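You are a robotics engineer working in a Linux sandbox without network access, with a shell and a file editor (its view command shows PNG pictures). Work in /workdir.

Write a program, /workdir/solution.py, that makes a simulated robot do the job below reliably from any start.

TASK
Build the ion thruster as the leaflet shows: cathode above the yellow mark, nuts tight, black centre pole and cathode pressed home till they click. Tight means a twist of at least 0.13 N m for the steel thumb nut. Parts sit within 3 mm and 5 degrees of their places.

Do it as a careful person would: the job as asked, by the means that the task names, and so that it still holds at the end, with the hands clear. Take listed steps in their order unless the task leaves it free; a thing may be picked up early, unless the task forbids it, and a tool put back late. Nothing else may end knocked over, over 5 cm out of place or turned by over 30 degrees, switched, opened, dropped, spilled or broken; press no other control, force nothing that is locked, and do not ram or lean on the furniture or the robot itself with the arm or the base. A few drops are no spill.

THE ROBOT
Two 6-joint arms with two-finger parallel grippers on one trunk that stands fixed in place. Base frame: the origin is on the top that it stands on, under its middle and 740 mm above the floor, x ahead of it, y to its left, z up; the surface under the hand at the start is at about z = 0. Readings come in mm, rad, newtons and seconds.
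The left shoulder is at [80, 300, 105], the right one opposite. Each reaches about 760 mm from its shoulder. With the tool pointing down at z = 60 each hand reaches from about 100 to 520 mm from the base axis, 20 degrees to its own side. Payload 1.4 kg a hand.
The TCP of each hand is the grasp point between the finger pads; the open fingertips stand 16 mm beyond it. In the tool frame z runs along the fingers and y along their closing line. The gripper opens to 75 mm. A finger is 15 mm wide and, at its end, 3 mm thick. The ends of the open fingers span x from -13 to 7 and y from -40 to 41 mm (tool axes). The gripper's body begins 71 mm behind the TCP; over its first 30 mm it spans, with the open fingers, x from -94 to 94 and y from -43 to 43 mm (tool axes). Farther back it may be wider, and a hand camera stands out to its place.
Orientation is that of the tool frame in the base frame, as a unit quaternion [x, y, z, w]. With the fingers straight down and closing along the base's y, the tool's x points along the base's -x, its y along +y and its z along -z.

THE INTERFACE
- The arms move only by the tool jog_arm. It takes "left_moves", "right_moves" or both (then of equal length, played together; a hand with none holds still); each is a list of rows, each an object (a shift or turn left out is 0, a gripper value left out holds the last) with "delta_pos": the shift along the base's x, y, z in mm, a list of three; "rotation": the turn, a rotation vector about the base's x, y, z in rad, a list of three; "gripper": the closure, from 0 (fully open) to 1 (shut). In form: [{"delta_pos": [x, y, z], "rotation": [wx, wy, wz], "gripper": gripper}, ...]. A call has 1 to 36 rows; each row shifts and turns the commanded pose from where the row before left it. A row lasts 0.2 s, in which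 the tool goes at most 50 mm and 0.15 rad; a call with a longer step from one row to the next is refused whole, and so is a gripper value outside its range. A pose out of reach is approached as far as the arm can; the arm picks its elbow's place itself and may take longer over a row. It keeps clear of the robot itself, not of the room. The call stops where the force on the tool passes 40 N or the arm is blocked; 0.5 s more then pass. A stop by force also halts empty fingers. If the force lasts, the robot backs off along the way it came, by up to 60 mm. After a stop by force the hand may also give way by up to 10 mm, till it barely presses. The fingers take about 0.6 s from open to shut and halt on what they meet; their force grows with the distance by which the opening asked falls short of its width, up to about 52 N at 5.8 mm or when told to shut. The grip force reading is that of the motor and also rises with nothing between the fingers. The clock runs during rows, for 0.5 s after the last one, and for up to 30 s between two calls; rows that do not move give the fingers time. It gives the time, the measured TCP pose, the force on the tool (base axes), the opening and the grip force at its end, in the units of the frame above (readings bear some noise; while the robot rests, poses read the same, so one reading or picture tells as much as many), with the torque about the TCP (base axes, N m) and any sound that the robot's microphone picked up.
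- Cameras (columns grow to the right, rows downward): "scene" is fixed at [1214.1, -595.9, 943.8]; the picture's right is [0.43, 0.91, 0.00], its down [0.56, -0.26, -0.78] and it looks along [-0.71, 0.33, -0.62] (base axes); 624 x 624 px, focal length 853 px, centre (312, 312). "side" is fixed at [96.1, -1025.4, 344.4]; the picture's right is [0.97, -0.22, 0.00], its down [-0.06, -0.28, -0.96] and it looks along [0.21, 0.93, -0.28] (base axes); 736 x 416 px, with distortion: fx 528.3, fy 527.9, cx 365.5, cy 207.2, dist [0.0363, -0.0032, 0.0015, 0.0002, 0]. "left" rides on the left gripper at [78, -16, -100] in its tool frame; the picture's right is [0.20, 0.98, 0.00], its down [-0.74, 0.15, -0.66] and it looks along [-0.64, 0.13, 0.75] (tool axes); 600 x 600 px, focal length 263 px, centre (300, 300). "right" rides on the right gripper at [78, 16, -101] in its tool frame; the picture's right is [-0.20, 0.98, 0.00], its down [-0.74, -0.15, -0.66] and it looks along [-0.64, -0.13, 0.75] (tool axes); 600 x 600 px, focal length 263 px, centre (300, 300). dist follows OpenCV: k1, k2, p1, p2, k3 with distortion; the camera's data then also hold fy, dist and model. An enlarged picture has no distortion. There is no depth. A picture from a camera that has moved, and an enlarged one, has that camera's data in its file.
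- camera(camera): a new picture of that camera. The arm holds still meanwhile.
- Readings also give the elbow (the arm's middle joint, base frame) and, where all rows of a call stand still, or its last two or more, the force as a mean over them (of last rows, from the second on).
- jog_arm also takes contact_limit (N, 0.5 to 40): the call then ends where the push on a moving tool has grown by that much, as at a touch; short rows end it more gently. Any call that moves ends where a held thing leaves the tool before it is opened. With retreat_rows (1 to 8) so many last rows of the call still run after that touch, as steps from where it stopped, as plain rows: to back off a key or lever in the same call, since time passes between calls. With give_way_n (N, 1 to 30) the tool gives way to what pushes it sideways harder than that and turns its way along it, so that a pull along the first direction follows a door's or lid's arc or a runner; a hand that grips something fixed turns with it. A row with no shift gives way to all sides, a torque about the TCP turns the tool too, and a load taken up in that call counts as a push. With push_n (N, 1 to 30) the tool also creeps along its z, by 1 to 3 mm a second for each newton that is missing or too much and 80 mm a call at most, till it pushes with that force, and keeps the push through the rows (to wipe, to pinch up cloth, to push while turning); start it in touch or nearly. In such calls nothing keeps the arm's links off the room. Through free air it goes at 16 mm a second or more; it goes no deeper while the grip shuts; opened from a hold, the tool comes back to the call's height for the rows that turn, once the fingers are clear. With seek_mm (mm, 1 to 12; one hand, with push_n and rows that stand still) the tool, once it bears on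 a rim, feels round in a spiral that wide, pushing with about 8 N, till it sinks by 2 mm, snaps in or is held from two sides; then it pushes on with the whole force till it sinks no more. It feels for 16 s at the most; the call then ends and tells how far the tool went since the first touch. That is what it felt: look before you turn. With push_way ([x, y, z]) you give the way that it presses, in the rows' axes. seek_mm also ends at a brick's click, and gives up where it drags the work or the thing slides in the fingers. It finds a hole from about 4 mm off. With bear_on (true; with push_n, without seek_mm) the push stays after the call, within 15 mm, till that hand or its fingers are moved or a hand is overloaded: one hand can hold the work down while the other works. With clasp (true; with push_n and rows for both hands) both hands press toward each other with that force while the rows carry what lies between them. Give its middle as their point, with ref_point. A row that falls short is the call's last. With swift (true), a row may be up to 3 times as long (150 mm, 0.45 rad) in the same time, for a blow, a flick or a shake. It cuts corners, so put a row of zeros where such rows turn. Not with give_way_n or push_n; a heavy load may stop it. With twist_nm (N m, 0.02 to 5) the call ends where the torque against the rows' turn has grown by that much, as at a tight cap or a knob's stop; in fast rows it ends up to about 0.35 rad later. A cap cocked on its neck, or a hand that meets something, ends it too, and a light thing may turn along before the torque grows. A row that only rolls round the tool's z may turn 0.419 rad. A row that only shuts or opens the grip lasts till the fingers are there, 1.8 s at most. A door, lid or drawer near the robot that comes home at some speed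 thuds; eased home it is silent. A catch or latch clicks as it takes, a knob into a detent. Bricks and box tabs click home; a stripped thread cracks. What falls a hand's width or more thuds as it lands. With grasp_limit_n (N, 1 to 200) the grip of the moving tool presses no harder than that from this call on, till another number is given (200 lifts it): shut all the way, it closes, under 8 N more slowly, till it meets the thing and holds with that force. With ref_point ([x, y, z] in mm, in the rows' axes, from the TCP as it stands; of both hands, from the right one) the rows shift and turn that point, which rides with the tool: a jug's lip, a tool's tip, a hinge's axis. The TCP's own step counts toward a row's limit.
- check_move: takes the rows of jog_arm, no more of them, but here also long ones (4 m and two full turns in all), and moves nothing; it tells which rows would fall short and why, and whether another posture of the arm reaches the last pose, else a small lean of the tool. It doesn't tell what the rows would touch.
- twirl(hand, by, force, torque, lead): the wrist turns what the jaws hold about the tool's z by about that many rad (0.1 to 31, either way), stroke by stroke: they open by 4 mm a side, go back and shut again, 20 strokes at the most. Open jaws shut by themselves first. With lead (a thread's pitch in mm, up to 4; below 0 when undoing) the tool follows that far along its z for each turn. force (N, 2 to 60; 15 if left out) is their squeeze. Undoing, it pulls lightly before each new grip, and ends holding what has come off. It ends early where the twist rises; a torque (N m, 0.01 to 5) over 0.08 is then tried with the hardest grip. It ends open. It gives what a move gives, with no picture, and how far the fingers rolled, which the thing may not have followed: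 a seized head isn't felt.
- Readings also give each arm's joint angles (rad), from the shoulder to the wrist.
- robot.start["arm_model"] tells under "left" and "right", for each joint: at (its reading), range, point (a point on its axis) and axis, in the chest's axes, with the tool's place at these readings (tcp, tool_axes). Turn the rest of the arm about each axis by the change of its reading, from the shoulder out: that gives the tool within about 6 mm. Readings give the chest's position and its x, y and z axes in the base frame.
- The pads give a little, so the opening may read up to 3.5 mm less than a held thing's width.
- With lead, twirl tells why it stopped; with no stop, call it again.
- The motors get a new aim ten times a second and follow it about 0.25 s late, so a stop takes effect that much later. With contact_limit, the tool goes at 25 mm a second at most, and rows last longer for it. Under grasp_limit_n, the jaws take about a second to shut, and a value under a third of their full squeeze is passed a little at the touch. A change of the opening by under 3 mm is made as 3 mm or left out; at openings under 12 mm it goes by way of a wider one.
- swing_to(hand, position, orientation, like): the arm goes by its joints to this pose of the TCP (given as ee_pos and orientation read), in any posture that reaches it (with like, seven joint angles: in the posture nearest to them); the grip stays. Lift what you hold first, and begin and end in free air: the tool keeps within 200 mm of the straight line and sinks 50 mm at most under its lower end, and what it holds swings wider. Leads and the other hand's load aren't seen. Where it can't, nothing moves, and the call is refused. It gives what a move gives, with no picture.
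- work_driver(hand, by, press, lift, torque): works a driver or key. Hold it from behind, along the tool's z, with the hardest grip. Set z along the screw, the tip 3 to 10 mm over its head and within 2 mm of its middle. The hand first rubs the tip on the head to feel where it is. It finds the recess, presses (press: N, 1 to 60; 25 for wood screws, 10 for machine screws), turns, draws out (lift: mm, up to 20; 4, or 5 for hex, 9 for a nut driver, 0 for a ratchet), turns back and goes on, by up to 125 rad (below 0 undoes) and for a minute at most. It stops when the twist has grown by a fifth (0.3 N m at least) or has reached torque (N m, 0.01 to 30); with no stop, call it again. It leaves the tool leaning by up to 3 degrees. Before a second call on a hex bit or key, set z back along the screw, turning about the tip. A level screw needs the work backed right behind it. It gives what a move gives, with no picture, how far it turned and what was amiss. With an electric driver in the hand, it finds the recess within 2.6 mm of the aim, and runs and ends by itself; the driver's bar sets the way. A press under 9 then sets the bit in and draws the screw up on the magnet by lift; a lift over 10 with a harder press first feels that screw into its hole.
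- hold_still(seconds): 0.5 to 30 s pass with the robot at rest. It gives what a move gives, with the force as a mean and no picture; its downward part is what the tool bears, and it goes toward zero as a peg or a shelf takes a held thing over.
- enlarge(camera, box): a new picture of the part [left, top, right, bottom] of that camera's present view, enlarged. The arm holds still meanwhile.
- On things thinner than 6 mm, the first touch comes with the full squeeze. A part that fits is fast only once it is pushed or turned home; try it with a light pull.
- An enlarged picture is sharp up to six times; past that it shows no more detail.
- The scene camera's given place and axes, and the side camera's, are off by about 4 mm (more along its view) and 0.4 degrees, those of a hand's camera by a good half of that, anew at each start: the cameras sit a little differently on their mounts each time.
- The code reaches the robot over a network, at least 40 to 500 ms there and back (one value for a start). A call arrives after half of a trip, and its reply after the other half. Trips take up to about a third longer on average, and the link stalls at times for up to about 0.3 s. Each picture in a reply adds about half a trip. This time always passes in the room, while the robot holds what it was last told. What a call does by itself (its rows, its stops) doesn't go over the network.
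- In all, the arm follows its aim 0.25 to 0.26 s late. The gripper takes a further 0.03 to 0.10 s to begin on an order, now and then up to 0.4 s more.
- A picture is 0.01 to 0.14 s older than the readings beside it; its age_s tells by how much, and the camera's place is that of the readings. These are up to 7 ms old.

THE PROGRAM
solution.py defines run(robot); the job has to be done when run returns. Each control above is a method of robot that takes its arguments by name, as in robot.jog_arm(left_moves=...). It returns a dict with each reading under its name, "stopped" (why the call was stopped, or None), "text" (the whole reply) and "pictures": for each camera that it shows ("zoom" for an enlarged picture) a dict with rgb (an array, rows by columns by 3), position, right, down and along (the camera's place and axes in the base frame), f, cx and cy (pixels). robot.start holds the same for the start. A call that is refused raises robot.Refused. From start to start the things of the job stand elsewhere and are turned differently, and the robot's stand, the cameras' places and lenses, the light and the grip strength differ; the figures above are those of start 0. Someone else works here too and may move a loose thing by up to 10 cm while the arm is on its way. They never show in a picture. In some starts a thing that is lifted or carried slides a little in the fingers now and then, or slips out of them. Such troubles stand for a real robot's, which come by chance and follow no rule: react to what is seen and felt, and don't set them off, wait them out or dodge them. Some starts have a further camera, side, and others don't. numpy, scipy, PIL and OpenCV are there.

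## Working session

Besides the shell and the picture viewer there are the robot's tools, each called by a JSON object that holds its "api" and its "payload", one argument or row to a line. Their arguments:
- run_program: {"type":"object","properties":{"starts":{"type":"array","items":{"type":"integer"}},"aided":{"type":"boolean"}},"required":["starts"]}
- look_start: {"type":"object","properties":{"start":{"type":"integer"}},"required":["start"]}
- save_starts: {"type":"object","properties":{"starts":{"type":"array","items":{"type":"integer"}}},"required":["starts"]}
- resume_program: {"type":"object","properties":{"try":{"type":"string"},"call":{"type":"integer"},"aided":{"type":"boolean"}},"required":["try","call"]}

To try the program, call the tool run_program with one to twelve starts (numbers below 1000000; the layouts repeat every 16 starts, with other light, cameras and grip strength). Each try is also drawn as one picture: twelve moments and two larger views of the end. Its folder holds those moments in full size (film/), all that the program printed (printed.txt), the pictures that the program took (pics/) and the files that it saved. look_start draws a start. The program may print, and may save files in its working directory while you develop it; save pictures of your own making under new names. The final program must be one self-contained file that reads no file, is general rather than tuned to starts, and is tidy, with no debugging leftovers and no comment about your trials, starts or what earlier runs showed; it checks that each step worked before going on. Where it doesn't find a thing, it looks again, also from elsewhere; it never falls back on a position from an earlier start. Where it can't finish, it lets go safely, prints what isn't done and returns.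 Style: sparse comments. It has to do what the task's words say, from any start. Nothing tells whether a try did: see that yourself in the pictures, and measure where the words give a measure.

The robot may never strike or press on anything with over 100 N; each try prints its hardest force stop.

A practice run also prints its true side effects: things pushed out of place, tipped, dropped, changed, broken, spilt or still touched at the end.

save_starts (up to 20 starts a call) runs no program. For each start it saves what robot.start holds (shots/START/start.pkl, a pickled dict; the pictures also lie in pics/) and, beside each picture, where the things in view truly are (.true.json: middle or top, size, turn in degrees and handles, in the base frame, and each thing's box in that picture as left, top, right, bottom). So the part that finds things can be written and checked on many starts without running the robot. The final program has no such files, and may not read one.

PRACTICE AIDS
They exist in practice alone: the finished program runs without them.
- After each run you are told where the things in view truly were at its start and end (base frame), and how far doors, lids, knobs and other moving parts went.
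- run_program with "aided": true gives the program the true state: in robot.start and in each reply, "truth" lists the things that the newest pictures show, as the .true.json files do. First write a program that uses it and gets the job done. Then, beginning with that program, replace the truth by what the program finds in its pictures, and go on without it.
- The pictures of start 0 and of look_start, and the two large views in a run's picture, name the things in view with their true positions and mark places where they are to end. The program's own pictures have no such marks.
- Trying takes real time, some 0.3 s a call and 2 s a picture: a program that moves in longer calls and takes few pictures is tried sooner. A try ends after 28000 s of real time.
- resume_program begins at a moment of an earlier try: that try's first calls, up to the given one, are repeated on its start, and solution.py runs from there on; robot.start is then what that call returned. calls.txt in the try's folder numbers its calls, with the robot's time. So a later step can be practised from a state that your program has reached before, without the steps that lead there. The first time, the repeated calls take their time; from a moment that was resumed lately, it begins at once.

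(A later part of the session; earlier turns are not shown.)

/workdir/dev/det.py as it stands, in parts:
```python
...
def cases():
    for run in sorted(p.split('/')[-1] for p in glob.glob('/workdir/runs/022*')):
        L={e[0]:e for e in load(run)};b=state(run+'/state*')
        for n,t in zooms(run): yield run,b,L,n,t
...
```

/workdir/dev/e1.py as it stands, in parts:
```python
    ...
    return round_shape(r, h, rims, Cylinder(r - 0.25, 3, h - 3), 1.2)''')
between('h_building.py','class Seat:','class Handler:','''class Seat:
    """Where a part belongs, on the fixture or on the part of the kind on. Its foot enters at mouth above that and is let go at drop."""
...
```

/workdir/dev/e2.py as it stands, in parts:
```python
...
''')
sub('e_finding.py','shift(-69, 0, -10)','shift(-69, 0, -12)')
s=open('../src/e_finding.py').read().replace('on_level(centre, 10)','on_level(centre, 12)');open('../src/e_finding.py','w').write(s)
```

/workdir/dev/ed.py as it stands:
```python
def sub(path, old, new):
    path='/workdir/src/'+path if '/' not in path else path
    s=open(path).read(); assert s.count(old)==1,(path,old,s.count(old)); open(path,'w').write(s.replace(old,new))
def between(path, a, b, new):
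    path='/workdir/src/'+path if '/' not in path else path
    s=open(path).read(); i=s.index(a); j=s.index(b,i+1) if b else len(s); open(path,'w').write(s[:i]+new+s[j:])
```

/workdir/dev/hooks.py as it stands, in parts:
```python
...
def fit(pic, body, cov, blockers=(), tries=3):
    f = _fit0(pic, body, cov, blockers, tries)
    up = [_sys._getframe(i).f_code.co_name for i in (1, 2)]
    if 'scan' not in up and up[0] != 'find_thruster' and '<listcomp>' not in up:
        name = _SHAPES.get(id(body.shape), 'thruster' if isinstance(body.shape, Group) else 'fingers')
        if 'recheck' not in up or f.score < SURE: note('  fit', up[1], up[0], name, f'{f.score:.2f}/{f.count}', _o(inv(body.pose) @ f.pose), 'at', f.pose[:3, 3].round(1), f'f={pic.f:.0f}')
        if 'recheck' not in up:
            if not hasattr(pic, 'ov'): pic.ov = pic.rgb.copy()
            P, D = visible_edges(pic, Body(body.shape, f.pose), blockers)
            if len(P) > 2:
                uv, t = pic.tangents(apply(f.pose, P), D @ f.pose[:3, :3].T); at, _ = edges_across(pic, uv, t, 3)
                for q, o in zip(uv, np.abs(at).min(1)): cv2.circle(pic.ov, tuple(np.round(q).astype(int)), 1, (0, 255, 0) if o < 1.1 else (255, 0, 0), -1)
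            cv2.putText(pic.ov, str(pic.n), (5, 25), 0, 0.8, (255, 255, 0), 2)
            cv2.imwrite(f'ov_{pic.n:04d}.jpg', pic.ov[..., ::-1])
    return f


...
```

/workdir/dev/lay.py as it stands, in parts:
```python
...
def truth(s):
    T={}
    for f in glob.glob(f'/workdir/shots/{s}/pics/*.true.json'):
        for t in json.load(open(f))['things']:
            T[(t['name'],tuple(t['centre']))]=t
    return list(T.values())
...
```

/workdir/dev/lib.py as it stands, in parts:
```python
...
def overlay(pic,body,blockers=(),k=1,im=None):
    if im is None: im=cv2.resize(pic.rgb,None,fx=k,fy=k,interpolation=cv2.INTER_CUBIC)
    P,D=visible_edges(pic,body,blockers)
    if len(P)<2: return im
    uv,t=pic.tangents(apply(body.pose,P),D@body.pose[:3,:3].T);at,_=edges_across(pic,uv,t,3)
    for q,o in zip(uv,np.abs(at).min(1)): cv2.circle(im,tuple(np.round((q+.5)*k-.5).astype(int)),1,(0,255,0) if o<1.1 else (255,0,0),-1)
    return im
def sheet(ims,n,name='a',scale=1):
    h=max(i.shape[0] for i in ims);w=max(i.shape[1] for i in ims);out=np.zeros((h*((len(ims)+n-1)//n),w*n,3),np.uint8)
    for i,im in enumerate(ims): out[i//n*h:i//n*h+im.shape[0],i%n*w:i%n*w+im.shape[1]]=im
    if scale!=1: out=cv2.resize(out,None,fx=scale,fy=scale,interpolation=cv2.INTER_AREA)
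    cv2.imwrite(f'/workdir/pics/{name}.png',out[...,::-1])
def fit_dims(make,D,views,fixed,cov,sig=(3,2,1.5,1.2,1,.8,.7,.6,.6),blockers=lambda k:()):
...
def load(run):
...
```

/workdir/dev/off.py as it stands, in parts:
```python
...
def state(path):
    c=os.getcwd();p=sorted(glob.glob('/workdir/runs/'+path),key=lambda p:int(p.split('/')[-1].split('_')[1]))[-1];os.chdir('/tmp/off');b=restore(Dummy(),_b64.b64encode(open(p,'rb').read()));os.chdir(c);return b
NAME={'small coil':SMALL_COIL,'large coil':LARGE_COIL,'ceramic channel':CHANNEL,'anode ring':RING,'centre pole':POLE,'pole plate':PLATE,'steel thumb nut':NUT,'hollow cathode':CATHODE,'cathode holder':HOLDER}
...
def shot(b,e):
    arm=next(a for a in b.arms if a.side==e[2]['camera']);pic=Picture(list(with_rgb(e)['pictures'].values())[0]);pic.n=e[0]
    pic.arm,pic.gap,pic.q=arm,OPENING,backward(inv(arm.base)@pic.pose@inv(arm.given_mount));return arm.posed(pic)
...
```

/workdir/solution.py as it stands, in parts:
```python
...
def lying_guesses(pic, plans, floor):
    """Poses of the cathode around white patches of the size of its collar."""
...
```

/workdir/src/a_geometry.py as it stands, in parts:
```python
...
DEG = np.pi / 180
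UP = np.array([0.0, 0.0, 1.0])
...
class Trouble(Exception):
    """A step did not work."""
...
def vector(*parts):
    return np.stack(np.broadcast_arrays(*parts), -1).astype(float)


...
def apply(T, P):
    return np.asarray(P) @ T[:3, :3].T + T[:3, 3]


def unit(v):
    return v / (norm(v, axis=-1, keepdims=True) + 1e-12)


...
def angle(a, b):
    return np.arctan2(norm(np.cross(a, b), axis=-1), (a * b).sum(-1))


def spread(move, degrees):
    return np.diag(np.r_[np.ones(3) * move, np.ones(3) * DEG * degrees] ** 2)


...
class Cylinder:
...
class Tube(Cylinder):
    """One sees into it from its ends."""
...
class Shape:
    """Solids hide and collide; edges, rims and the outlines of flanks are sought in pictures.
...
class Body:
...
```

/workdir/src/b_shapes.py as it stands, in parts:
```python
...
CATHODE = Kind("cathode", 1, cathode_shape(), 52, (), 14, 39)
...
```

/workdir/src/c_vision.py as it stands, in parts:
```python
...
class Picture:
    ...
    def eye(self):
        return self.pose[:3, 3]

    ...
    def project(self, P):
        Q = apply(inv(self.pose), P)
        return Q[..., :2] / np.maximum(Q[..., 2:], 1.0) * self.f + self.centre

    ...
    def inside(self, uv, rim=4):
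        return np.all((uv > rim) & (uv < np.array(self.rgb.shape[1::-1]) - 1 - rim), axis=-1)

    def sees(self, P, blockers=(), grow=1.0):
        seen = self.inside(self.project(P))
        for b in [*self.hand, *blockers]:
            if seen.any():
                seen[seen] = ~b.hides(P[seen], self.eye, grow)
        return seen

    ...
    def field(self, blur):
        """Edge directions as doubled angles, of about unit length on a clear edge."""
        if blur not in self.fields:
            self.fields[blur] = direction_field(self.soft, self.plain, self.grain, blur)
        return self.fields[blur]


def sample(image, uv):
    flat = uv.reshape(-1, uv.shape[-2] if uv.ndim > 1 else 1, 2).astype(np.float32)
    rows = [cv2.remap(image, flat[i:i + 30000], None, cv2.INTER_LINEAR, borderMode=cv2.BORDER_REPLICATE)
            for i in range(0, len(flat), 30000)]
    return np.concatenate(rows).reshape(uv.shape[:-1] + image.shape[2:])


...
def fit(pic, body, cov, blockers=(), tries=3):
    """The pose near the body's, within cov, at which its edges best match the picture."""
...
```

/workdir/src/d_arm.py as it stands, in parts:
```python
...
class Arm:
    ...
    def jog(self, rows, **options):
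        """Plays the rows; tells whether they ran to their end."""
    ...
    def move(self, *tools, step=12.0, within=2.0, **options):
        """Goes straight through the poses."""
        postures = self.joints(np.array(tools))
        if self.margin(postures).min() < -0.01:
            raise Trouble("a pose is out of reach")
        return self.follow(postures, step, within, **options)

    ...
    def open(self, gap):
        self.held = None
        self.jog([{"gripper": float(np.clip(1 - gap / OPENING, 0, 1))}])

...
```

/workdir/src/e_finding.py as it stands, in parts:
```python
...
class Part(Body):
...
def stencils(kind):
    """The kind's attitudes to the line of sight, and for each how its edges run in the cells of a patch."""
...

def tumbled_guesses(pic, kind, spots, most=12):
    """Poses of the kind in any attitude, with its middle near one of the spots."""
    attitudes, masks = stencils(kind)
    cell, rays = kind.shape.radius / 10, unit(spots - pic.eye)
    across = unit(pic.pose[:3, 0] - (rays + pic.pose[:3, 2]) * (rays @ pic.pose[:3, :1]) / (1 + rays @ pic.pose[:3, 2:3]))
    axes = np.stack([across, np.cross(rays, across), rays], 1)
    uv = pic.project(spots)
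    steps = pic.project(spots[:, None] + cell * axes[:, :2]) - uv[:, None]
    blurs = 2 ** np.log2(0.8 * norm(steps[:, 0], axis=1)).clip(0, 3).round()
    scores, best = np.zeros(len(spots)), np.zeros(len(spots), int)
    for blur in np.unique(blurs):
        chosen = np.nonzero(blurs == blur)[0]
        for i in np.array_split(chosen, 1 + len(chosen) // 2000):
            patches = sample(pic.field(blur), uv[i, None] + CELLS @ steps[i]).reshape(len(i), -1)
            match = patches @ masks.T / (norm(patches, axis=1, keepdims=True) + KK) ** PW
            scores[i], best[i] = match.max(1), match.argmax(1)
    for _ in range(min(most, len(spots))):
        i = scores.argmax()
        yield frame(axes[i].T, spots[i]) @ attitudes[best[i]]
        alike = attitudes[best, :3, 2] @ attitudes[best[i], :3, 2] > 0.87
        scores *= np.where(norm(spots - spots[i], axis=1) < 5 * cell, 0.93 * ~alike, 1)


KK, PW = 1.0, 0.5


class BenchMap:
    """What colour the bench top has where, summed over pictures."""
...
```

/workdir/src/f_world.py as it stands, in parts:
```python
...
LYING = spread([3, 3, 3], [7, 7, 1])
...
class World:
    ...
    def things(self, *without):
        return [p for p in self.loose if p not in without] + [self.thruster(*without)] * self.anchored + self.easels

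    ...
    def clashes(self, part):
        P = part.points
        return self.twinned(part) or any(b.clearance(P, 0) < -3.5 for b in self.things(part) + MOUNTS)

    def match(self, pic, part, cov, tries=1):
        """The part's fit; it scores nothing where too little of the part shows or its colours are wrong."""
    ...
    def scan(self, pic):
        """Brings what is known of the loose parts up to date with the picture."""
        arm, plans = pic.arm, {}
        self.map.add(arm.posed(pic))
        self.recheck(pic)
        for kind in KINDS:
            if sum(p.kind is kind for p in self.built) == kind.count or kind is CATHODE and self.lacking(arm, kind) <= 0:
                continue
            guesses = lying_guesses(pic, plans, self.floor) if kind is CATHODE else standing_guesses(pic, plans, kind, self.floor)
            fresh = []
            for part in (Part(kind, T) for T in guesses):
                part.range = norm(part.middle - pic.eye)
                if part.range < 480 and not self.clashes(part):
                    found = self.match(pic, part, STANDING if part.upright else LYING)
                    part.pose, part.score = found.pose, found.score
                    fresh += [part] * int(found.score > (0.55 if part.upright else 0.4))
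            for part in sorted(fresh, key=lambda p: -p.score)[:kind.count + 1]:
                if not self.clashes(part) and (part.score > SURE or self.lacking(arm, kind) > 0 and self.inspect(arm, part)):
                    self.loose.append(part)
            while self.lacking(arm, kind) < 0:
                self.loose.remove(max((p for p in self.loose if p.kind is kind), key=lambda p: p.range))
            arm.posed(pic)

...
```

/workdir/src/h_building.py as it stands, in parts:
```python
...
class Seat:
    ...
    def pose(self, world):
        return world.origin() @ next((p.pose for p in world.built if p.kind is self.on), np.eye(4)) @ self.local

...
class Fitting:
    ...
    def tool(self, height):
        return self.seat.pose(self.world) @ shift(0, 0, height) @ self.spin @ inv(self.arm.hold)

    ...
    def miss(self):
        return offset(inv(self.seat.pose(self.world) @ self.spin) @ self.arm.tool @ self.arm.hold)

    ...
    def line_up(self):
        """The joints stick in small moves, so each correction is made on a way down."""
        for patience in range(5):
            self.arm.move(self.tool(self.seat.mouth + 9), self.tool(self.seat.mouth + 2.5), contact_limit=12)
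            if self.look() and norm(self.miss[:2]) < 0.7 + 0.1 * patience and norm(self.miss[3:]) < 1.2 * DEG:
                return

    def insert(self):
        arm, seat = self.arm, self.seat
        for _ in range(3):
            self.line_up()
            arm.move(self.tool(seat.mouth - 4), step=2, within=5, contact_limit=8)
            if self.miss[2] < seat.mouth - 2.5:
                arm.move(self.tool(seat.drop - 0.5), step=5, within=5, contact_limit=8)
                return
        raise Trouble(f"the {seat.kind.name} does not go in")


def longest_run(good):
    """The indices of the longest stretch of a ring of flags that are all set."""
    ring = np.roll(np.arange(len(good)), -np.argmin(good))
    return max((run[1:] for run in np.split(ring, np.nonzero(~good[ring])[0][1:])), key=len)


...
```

```bash
cd /workdir && dev/e <<'EOF'
sub('e_finding','''def tumbled_guesses(pic, kind, spots, most=12):
    """Poses of the kind in any attitude, with its middle near one of the spots."""
    attitudes, masks = stencils(kind)
    cell, rays = kind.shape.radius / 10, unit(spots - pic.eye)
''','''def busy_spots(pic, step, level):
    """A grid of spots at that level, where the picture shows edges."""
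    grid = np.arange(-420, 420, step)
    spots = vector(*np.meshgrid(grid + pic.eye[0], grid + pic.eye[1]), level).reshape(-1, 3)
    spots = spots[pic.inside(pic.project(spots)) & (norm(spots - pic.eye, axis=1) < 480)]
    edges = cv2.GaussianBlur(norm(pic.field(2), axis=2) * pic.free, (0, 0), step * pic.f / 56)
    return spots[sample(edges, pic.project(spots)[:, None])[:, 0] > 0.05] if len(spots) else spots


def tumbled_guesses(pic, kind, level, most):
    """Poses of the kind in any attitude, with its middle near that level."""
    (attitudes, masks), cell = stencils(kind), kind.shape.radius / 10
    spots = busy_spots(pic, cell, level)
    rays = unit(spots - pic.eye)
''')
sub('e_finding','(norm(patches, axis=1, keepdims=True) + KK) ** PW','np.sqrt(norm(patches, axis=1, keepdims=True) + 1)')
sub('e_finding','''KK, PW = 1.0, 0.5


''','')
sub('f_world','lying_guesses(pic, plans, self.floor)','tumbled_guesses(pic, kind, 10, 12)')
between('h_building','    def insert(self):','def longest_run','''    def insert(self):
        arm, seat = self.arm, self.seat
        for _ in range(3):
            self.line_up()
            arm.move(self.tool(seat.mouth - 6), step=2, within=8, contact_limit=8)
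            if self.miss[2] > seat.mouth - 4:
                arm.jog([{}] * 2, push_n=6, push_way=[0, 0, -1], seek_mm=4)
            if self.miss[2] < seat.mouth - 4:
                arm.move(self.tool(seat.drop - 0.5), step=5, within=5, contact_limit=8)
            if self.miss[2] < seat.drop + 2.5:
                return
        raise Trouble(f"the {seat.kind.name} does not go in")


''')
EOF
cat dev/ed.py dev/lay.py; grep -n "def longest_run" -B4 -A3 src/h_building.py
cat > dev/cdet.py <<'EOF'
from off import *
import lay
for run in sorted(p.split('/')[-1] for p in glob.glob('/workdir/runs/02[12]*')):
    f=sorted(glob.glob(f'/workdir/runs/{run}/state*'),key=lambda p:int(p.split('/')[-1].split('_')[1]))[0];b=state(f[14:]);w=b.world
    c=[np.array(t['centre']) for t in lay.truth(int(run[9:])) if t['name']=='hollow cathode'][0];out=[];t0=time.time()
    for e in load(run)[:75]:
        if e[1]!='camera':continue
        pic=shot(b,e);w.loose=[p for p in w.loose if p.kind is not CATHODE];vis=pic.sees(c[None],w.things()).all() and norm(c-pic.eye)<480
        R=[]
        for T in tumbled_guesses(pic,CATHODE,10,12):
            p=Part(CATHODE,T)
            if not w.clashes(p):
                g=w.match(pic,p,LYING);R.append((g.score,norm(apply(g.pose,[0,0,26])-c)))
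        tr=max([s for s,d in R if d<25],default=0);fa=max([s for s,d in R if d>25],default=0)
        if vis or fa>.4: out.append(f'{e[0]}:{norm(c-pic.eye):.0f} {tr:.2f}'+(f'/F{fa:.2f}' if fa>.4 else ''))
    print(run,f'{time.time()-t0:.0f}s',', '.join(out))
EOF
cd dev && python cdet.py
```

```text
def sub(path, old, new):
    path='/workdir/src/'+path if '/' not in path else path
    s=open(path).read(); assert s.count(old)==1,(path,old,s.count(old)); open(path,'w').write(s.replace(old,new))
def between(path, a, b, new):
    path='/workdir/src/'+path if '/' not in path else path
    s=open(path).read(); i=s.index(a); j=s.index(b,i+1) if b else len(s); open(path,'w').write(s[:i]+new+s[j:])
import json,glob,pickle,numpy as np,cv2
def truth(s):
    T={}
    for f in glob.glob(f'/workdir/shots/{s}/pics/*.true.json'):
        for t in json.load(open(f))['things']:
            T[(t['name'],tuple(t['centre']))]=t
    return list(T.values())
def proj(c,P):
    d=P-c['position'];z=d@c['along'];x=d@c['right']/z;y=d@c['down']/z
    if 'dist' in c:
        k1,k2,p1,p2,k3=c['dist'];r=x*x+y*y;g=1+k1*r+k2*r*r+k3*r**3
        x,y=x*g+2*p1*x*y+p2*(r+2*x*x),y*g+p1*(r+2*y*y)+2*p2*x*y
    return np.stack([c['f']*x+c['cx'],c.get('fy',c['f'])*y+c['cy']],-1),z
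if __name__=='__main__':
    out=np.zeros((4*400,4*600,3),np.uint8)
    for s in range(16):
        st=pickle.load(open(f'/workdir/shots/{s}/start.pkl','rb'));c=st['pictures']['scene']
        X,Y=np.meshgrid(750-2*np.arange(400),450-2*np.arange(600),indexing='ij')
        uv,z=proj(c,np.stack([X,Y,0*X+8],-1).astype(float))
        im=cv2.remap(c['rgb'],uv[...,0].astype('f')-.5,uv[...,1].astype('f')-.5,1)
        for y in (300,-300):
            cv2.circle(im,((450-y)//2,(750-60)//2),230,(255,0,0),1)
        for t in truth(s):
            cv2.circle(im,(int((450-t['centre'][1])/2),int((750-t['centre'][0])/2)),3,(255,0,255),-1)
        cv2.putText(im,str(s),(5,25),0,1,(255,255,0),2)
        out[s//4*400:s//4*400+400,s%4*600:s%4*600+600]=im
    cv2.imwrite('/workdir/pics/lay.png',cv2.resize(out[...,::-1],None,fx=.8,fy=.8,interpolation=cv2.INTER_AREA))
280-                return
281-        raise Trouble(f"the {seat.kind.name} does not go in")
282-
283-
284:def longest_run(good):
285-    """The indices of the longest stretch of a ring of flags that are all set."""
286-    ring = np.roll(np.arange(len(good)), -np.argmin(good))
287-    return max((run[1:] for run in np.split(ring, np.nonzero(~good[ring])[0][1:])), key=len)Traceback (most recent call last):
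  File "<stdin>", line 2, in <module>
  File "/workdir/dev/ed.py", line 3, in sub
    s=open(path).read(); assert s.count(old)==1,(path,old,s.count(old)); open(path,'w').write(s.replace(old,new))
      ~~~~^^^^^^
FileNotFoundError: [Errno 2] No such file or directory: '/workdir/src/e_finding'
Traceback (most recent call last):
  File "/workdir/dev/cdet.py", line 10, in <module>
    for T in tumbled_guesses(pic,CATHODE,10,12):
             ~~~~~~~~~~~~~~~^^^^^^^^^^^^^^^^^^^
  File "/workdir/src/e_finding.py", line 152, in tumbled_guesses
    uv = pic.project(spots)
  File "/workdir/src/c_vision.py", line 37, in project
    Q = apply(inv(self.pose), P)
  File "/workdir/src/a_geometry.py", line 71, in apply
    return np.asarray(P) @ T[:3, :3].T + T[:3, 3]
           ~~~~~~~~~~~~~~^~~~~~~~~~~~~
ValueError: matmul: Input operand 0 does not have enough dimensions (has 0, gufunc core with signature (n?,k),(k,m?)->(n?,m?) requires 1)
```

```bash
cd /workdir && cat > dev/ed.py <<'EOF'
import glob
def P(path): return glob.glob('/workdir/src/'+path+'*')[0] if '/' not in path else path
def sub(path, old, new):
    path=P(path)
    s=open(path).read(); assert s.count(old)==1,(path,old,s.count(old)); open(path,'w').write(s.replace(old,new))
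def between(path, a, b, new):
    path=P(path)
    s=open(path).read(); i=s.index(a); j=s.index(b,i+1) if b else len(s); open(path,'w').write(s[:i]+new+s[j:])
EOF
dev/e <<'EOF'
sub('e_finding','''def tumbled_guesses(pic, kind, spots, most=12):
    """Poses of the kind in any attitude, with its middle near one of the spots."""
    attitudes, masks = stencils(kind)
    cell, rays = kind.shape.radius / 10, unit(spots - pic.eye)
''','''def busy_spots(pic, step, level):
    """A grid of spots at that level, where the picture shows edges."""
    grid = np.arange(-420, 420, step)
    spots = vector(*np.meshgrid(grid + pic.eye[0], grid + pic.eye[1]), level).reshape(-1, 3)
    spots = spots[pic.inside(pic.project(spots)) & (norm(spots - pic.eye, axis=1) < 480)]
    edges = cv2.GaussianBlur(norm(pic.field(2), axis=2) * pic.free, (0, 0), step * pic.f / 56)
    return spots[sample(edges, pic.project(spots)[:, None])[:, 0] > 0.05] if len(spots) else spots


def tumbled_guesses(pic, kind, level, most):
    """Poses of the kind in any attitude, with its middle near that level."""
    (attitudes, masks), cell = stencils(kind), kind.shape.radius / 10
    spots = busy_spots(pic, cell, level)
    rays = unit(spots - pic.eye)
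''')
sub('e_finding','(norm(patches, axis=1, keepdims=True) + KK) ** PW','np.sqrt(norm(patches, axis=1, keepdims=True) + 1)')
sub('e_finding','''KK, PW = 1.0, 0.5


''','')
sub('f_world','lying_guesses(pic, plans, self.floor)','tumbled_guesses(pic, kind, 10, 12)')
between('h_building','    def insert(self):','def longest_run','''    def insert(self):
        arm, seat = self.arm, self.seat
        for _ in range(3):
            self.line_up()
            arm.move(self.tool(seat.mouth - 6), step=2, within=8, contact_limit=8)
            if self.miss[2] > seat.mouth - 4:
                arm.jog([{}] * 2, push_n=6, push_way=[0, 0, -1], seek_mm=4)
            if self.miss[2] < seat.mouth - 4:
                arm.move(self.tool(seat.drop - 0.5), step=5, within=5, contact_limit=8)
            if self.miss[2] < seat.drop + 2.5:
                return
        raise Trouble(f"the {seat.kind.name} does not go in")


''')
EOF
cd dev && python cdet.py
```

```text
021_start1 8s 14:434 0.00/F0.44, 32:668 0.00/F0.51, 37:714 0.00/F0.52, 41:796 0.00/F0.46, 45:871 0.00/F0.54, 63:434 0.00/F0.46, 65:516 0.00/F0.41, 68:547 0.00/F0.51
021_start10 7s 12:256 0.63, 39:530 0.00/F0.52, 43:569 0.00/F0.56, 47:639 0.00/F0.50, 50:276 0.68, 54:248 0.71, 57:286 0.57, 63:296 0.00/F0.45
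021_start11 6s 42:828 0.00/F0.51, 44:879 0.00/F0.44, 48:959 0.00/F0.59, 59:431 0.00, 64:342 0.44, 69:364 0.00/F0.42, 71:346 0.60
021_start12 7s 12:441 0.00/F0.61, 25:776 0.00/F1.00, 34:783 0.00/F0.41, 39:855 0.00/F0.42, 42:873 0.00/F0.43, 44:909 0.00/F0.41, 46:985 0.00/F0.54, 52:436 0.00/F0.83, 65:339 0.41, 67:298 0.56, 69:530 0.00/F0.77
021_start15 6s 34:730 0.00/F0.44, 36:757 0.00/F0.58, 40:832 0.00/F0.49, 43:337 0.00/F1.00, 49:282 0.00, 54:260 0.00, 57:250 0.00, 60:453 0.00/F0.85
021_start2 8s 12:542 0.00/F0.60, 33:980 0.00/F0.41, 35:975 0.00/F0.50, 38:1029 0.00/F0.52, 40:1109 0.00/F0.55, 46:545 0.00/F0.69, 61:415 0.00, 70:583 0.00/F0.49, 74:600 0.00/F0.67
021_start4 6s 12:353 0.50, 40:685 0.00/F0.45, 45:751 0.00/F0.51, 49:828 0.00/F0.53, 57:357 0.50, 60:411 0.00/F0.53, 63:299 0.00
021_start5 5s 12:284 0.51, 39:421 0.00, 49:466 0.00/F0.41, 52:538 0.00/F0.55, 57:287 0.65, 60:285 0.52, 64:323 0.60, 72:418 0.00/F0.47
021_start6 6s 34:686 0.00/F0.63, 36:719 0.00/F0.54, 38:748 0.00/F0.49, 41:823 0.00/F0.55, 53:267 0.00/F0.45, 58:251 0.00/F0.40, 61:244 0.00/F0.44, 63:428 0.00/F0.88
021_start7 5s 12:260 0.00, 51:600 0.00/F0.48, 57:673 0.00/F0.52, 61:285 0.58, 64:258 0.56, 67:283 0.53, 73:287 0.00
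021_start8 6s 12:281 0.53, 35:437 0.00/F0.49, 40:484 0.00/F0.52, 44:551 0.00/F0.58, 49:274 0.62, 52:275 0.59, 54:304 0.48, 61:401 0.00/F0.55
021_start9 7s 12:281 0.00, 33:448 0.00, 43:571 0.00/F0.50, 45:645 0.00/F0.57, 48:348 0.00, 51:278 0.00, 55:364 0.00/F0.44, 57:284 0.00, 60:350 0.00/F0.60, 62:404 0.00/F0.52, 71:433 0.00/F0.49
022_start0 6s 12:441 0.00/F0.75, 26:777 0.00/F0.56, 30:773 0.00/F1.00, 33:859 0.00/F0.75, 37:863 0.00/F0.50, 43:912 0.00/F0.68, 47:992 0.00/F0.54, 50:485 0.00/F0.83, 53:444 0.00/F0.72, 56:420 0.00/F0.58, 59:366 0.00, 63:361 0.00, 65:326 0.00/F0.41
022_start11 6s 12:434 0.00/F1.00, 26:766 0.00/F0.82, 32:746 0.00/F0.60, 36:842 0.00/F0.61, 39:827 0.00/F0.52, 41:879 0.00/F0.46, 45:958 0.00/F0.56, 48:482 0.00/F0.80, 51:427 0.00/F0.70, 56:431 0.00/F0.62, 59:342 0.45, 63:365 0.00, 65:347 0.57
022_start13 6s 12:256 0.00, 27:455 0.00/F0.82, 29:448 0.00/F0.77, 33:523 0.00/F0.84, 35:527 0.00/F1.00, 38:566 0.00/F0.63, 43:640 0.00/F0.63, 46:286 0.53, 49:256 0.00, 53:295 0.00/F0.42, 59:298 0.00/F0.72, 61:347 0.00/F0.49
022_start14 6s 12:254 0.00/F0.42, 27:514 0.00/F0.67, 32:517 0.00/F1.00, 36:585 0.00/F0.78, 40:602 0.00/F1.00, 43:636 0.00/F0.60, 46:710 0.00/F0.47, 51:276 0.00/F0.59, 54:251 0.00/F0.45, 59:259 0.61/F0.69, 62:251 0.00/F0.55, 65:257 0.00/F0.53, 67:289 0.00/F0.45
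022_start15 6s 12:332 0.00/F0.80, 26:623 0.00/F0.83, 30:636 0.00/F0.59, 32:698 0.00/F0.83, 34:730 0.00/F0.60, 37:756 0.00/F0.58, 41:830 0.00/F0.55, 44:336 0.00/F0.84, 47:325 0.00/F0.79, 50:282 0.00/F0.53, 56:260 0.00, 59:250 0.65
022_start3 6s 12:257 0.00, 27:430 0.00/F0.82, 31:413 0.00/F0.59, 33:497 0.00/F0.82, 35:490 0.00/F0.58, 37:535 0.00/F0.65, 40:606 0.00/F0.56, 43:294 0.00/F0.58, 47:255 0.00, 50:316 0.00/F0.47, 55:322 0.00/F0.43, 57:378 0.00/F0.44
022_start4 6s 12:355 0.48/F0.77, 26:645 0.00/F0.80, 31:614 0.00/F0.78, 36:719 0.00/F0.79, 38:685 0.00/F0.53, 44:748 0.00/F0.53, 48:829 0.00/F0.57, 51:433 0.00/F0.81, 55:358 0.49/F0.83, 58:409 0.00/F0.70, 63:299 0.00, 67:356 0.00/F0.51
022_start5 6s 12:283 0.51, 27:361 0.00/F0.68, 33:365 0.00/F0.91, 39:422 0.00/F0.78, 50:470 0.00/F0.57, 54:539 0.00/F0.53, 59:286 0.61/F0.42, 63:284 0.00, 67:322 0.64/F0.45, 73:418 0.00/F0.46
022_start8 6s 12:281 0.00/F0.59, 27:371 0.00/F0.67, 30:382 0.00/F0.94, 32:436 0.00/F0.65, 36:458 0.00/F0.46, 38:486 0.00/F0.61, 40:552 0.00/F0.56, 44:274 0.59, 47:275 0.00/F0.69, 49:305 0.00/F0.57, 54:344 0.00/F0.47, 56:403 0.00/F0.56
022_start9 6s 12:281 0.00, 27:484 0.00/F0.66, 34:448 0.00/F1.00, 38:546 0.00/F0.76, 44:571 0.00/F0.67, 47:645 0.00/F0.49, 50:349 0.00/F0.51, 53:279 0.00, 57:365 0.00/F0.46, 59:284 0.00, 62:349 0.00/F0.45, 64:403 0.00/F0.51
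```

```bash
cd /workdir/dev && cat > cath2.py <<'EOF'
from det import *
V=[];ims=[]
for run,b,L,n,t in cases():
    if NAME[t['name']] is not CATHODE: continue
    pic=shot(b,L[n]);c=np.array(t['centre'])
    fs=[fit(pic,Body(CATHODE.shape,T),spread(4,[8,8,1])) for T in tumbled_guesses(pic,CATHODE,10,6)]
    if not fs: continue
    f=max(fs,key=lambda f:f.score*(f.count>100));m=apply(f.pose,[0,0,26])
    print(run,n,f'{f.score:.2f}',f.count,fs.index(f),m-c,'along',(m-c)@unit(c-pic.eye),'tilt',angle(f.pose[:3,2],UP)/DEG,t['tilt'])
    if f.score>.5: V.append((pic,f.pose))
    uv=pic.project(m).astype(int).clip(170,430);ims.append(overlay(pic,Body(CATHODE.shape,f.pose))[uv[1]-170:uv[1]+170,uv[0]-170:uv[0]+170])
sheet(ims[:12],4)
pickle.dump([(dict(rgb=p.rgb,f=p.f,cx=p.centre[0]+.5,cy=p.centre[1]+.5,right=p.pose[:3,0],down=p.pose[:3,1],along=p.pose[:3,2],position=p.eye),T) for p,T in V],open('Vc.pkl','wb'))
EOF
python cath2.py
```

```text
022_start0 226 0.87 186 0 [-1.4  -0.76 -1.44] along 1.4550794100965563 tilt 92.32443080393432 92
022_start11 228 0.91 232 0 [ 0.08 -2.12 -2.38] along 3.0596632426474053 tilt 91.14687296754538 92
022_start13 209 0.35 198 1 [-13.11  10.41  -3.41] along -3.1241749612604055 tilt 15.759351676885714 92
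022_start14 215 0.86 191 0 [ 2.17 -1.39 -2.36] along 3.2587963275417144 tilt 92.1150461410363 92
022_start15 228 0.38 131 0 [-13.65  37.96  -0.52] along -22.486126790211078 tilt 51.56159712806322 93
022_start3 208 0.88 233 1 [ 0.26  1.86 -2.02] along 2.0766554414597573 tilt 92.42371531038707 92
022_start3 239 0.80 242 2 [-1.   -0.99 -1.32] along 1.1209406830141424 tilt 92.04287910250096 92
022_start4 233 0.84 234 1 [-0.53  0.52 -0.87] along 0.10842588535418408 tilt 97.67748694660627 99
022_start5 223 0.89 234 0 [ 0.38  0.46 -2.55] along 2.557522899628782 tilt 90.9189730482308 92
022_start8 184 0.62 235 0 [ 0.6   0.84 -1.17] along 1.450675460165048 tilt 91.03693382570687 92
022_start9 221 0.39 196 0 [-63.05  -2.58  -0.36] along -45.255170816463114 tilt 43.74819346368345 85
```

View /workdir/pics/a.png

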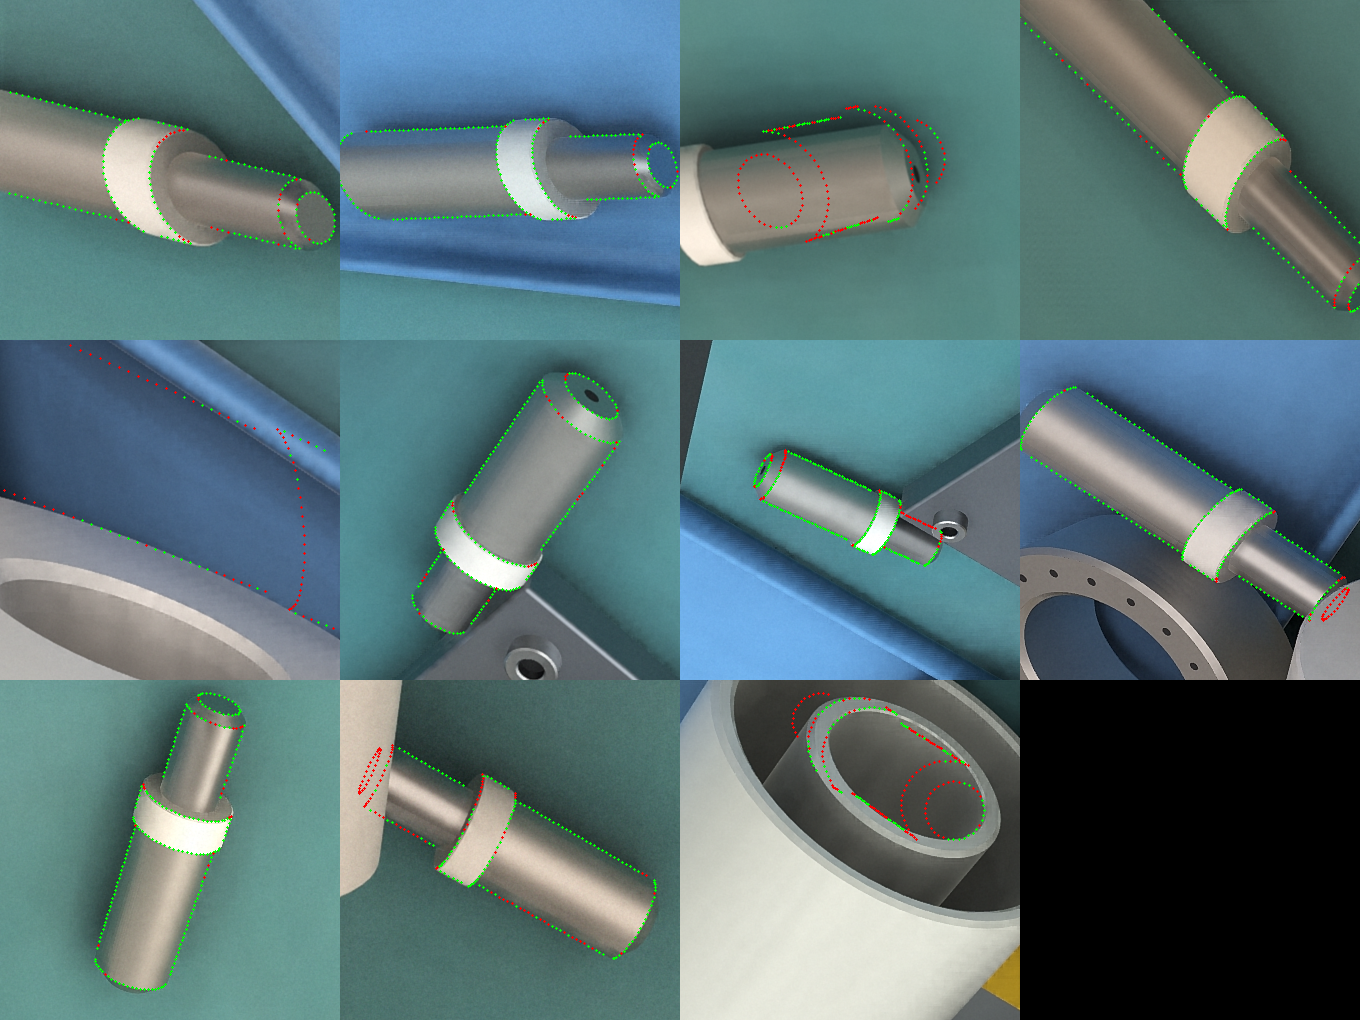

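```bash
cd /workdir && dev/e <<'EOF'
sub('e_finding','[:, 0] > 0.05] if','[:, 0] > min(0.05, 25 / pic.f)] if')
EOF
cd dev && cat > tum.py <<'EOF'
from det import *
ims=[];V={}
for run,b,L,n,t in cases():
    k=NAME[t['name']]
    if k.name not in sys.argv[1:]: continue
    pic=shot(b,L[n]);c=np.array(t['centre'])
    G=[T for T in tumbled_guesses(pic,k,c[2],30) if norm(apply(T,k.shape.middle)-c)<10][:5]
    fs=[fit(pic,Body(k.shape,T@F),spread(3,[8,8,1])) for T in G for F in (np.eye(4),k.flip)]
    im=pic.rgb.copy();s=''
    if fs:
        f=max(fs,key=lambda f:f.score*(f.count>60));m=apply(f.pose,k.shape.middle);g=fit(pic,Body(k.shape,f.pose@k.flip),spread(1,1))
        s=f"{f.score:.2f}/{g.score:.2f} {angle(f.pose[:3,2],UP)/DEG:.0f}"
        if f.score>.5: V.setdefault(k.name,[]).append((dict(rgb=pic.rgb,f=pic.f,cx=pic.centre[0]+.5,cy=pic.centre[1]+.5,right=pic.pose[:3,0],down=pic.pose[:3,1],along=pic.pose[:3,2],position=pic.eye),f.pose,t['tilt']))
    h=int(k.shape.radius*1.1*pic.f/norm(c-pic.eye));uv=pic.project(c).astype(int).clip(h,600-h)
    for im in ([pic.rgb]+([overlay(pic,Body(k.shape,f.pose)) if fs else pic.rgb] if 'ov' in sys.argv else [])):
        im=cv2.resize(im[uv[1]-h:uv[1]+h,uv[0]-h:uv[0]+h],(190,190));im=(255*(im/255)**.7).astype(np.uint8)
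        cv2.putText(im,f"{run[9:]}/{n} t{t['tilt']}",(2,14),0,.45,(255,255,0));cv2.putText(im,s,(2,184),0,.45,(255,255,0));ims.append(im)
sheet(ims,8)
for k,v in V.items(): pickle.dump(v,open(f'V_{k}.pkl','wb'))
EOF
python tum.py "centre pole" "thumb nut"
```

```text
(no output)
```

View /workdir/pics/a.png

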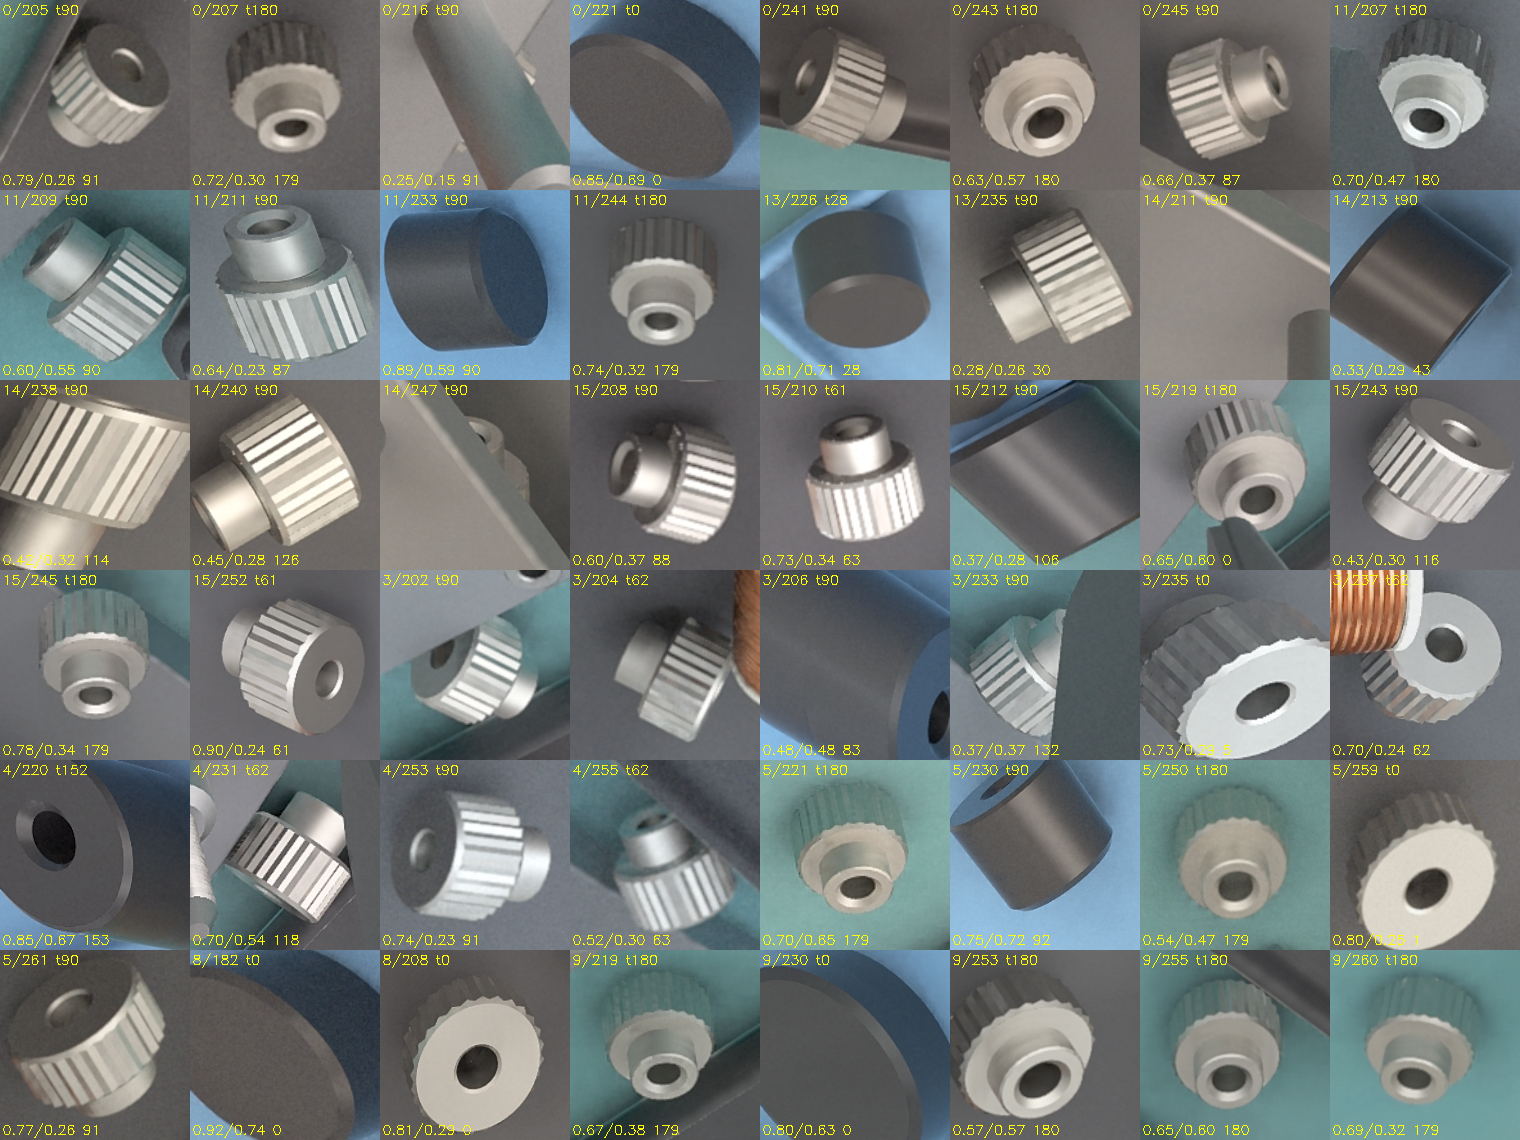

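```bash
cd /workdir/dev && cat > dim5.py <<'EOF'
from lib import *
def V(n,keep=lambda t:True): return [(Picture(d),T) for d,T,t in pickle.load(open(f'V_{n}.pkl','rb')) if abs(angle(T[:3,2],UP)/DEG-t)<6 and keep(t)]
def nut(rt,rb,zb,rc,zj,cb,cz,h1,hz,h2,g1,gz,g2,rf):
    rims=[(rt,16,0,0),(rb,zb,0,0),(rc,zj,1,-1),(rc,cz,1,-1),(cb,0,0,-1),(h1,16-hz,-1,1),(h2,16,0,1),(g1,gz,-1,-1),(g2,0,0,-1)]
    solids=[Cylinder(8.3,zb+.2,15.2),Tube(7.9,3.5,6.2,15.95),Tube(5.3,3.5,.9,7),Tube(4.5,3.5,0,7)]
    return Shape(solids,rims=rims,flanks=[Cylinder(rf,7,14),Cylinder(rc,1,5.6)],step=.7)
v=V('thumb nut')
sh,poses=fit_dims(nut,dict(rt=8.2,rb=8.6,zb=6.5,rc=5.5,zj=6,cb=4.8,cz=.7,h1=2.75,hz=.43,h2=3.18,g1=2.75,gz=.7,g2=3.4,rf=8.87),v,['rt'],spread(1,2))
ims=[]
def crop(pic,sh,T):
    im=overlay(pic,Body(sh,T),k=2);uv=pic.project(apply(T,sh.points))*2;m=(uv.min(0)+uv.max(0))/2;h=int((uv.max(0)-uv.min(0)).max()*.55);m=m.astype(int).clip(h,1200-h)
    return cv2.resize(im[m[1]-h:m[1]+h,m[0]-h:m[0]+h],(290,290))
ims+=[crop(p,sh,T) for (p,_),T in list(zip(v,poses))[1:16]]
def pole(r,zt,rt,zb,rb,g1,gz,g2):
    rims=[(r,zt,1,.3),(rt,16,0,0),(r,zb,1,-.3),(rb,0,0,0),(g1,gz,-1,-1),(g2,0,0,-1)]
    return Shape([Tube(11.4,4.5,1.3,14.7),Tube(10.1,4.5,0,8),Cylinder(10.1,8,16)],rims=rims,flanks=[Cylinder(r,2,14)],step=.8)
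v=V('centre pole')
sh,poses=fit_dims(pole,dict(r=11.5,zt=14.8,rt=10.3,zb=.8,rb=10.7,g1=3.3,gz=.9,g2=4.2),v,['r'],spread(1,2))
ims+=[crop(p,sh,T) for (p,_),T in list(zip(v,poses))[:5]]
sheet(ims,5)
EOF
python dim5.py
```

```text
{'rt': 8.2, 'rb': 8.69, 'zb': 6.6, 'rc': 5.42, 'zj': 5.65, 'cb': 5.35, 'cz': 0.18, 'h1': 2.77, 'hz': 0.52, 'h2': 3.17, 'g1': 2.74, 'gz': 0.91, 'g2': 3.62, 'rf': 8.92} [0.8  0.86 0.78 0.7  0.77 0.73 0.58 0.88 0.66 0.81 0.89 0.87 0.71 0.68 0.72 0.63 0.88 0.66 0.79 0.74 0.78 0.79 0.76 0.77 0.81]
{'r': 11.5, 'zt': 14.78, 'rt': 10.31, 'zb': 0.62, 'rb': 11.04, 'g1': 3.17, 'gz': 1.0, 'g2': 4.21} [0.79 0.8  0.77 0.85 0.82 0.85 0.77]
```

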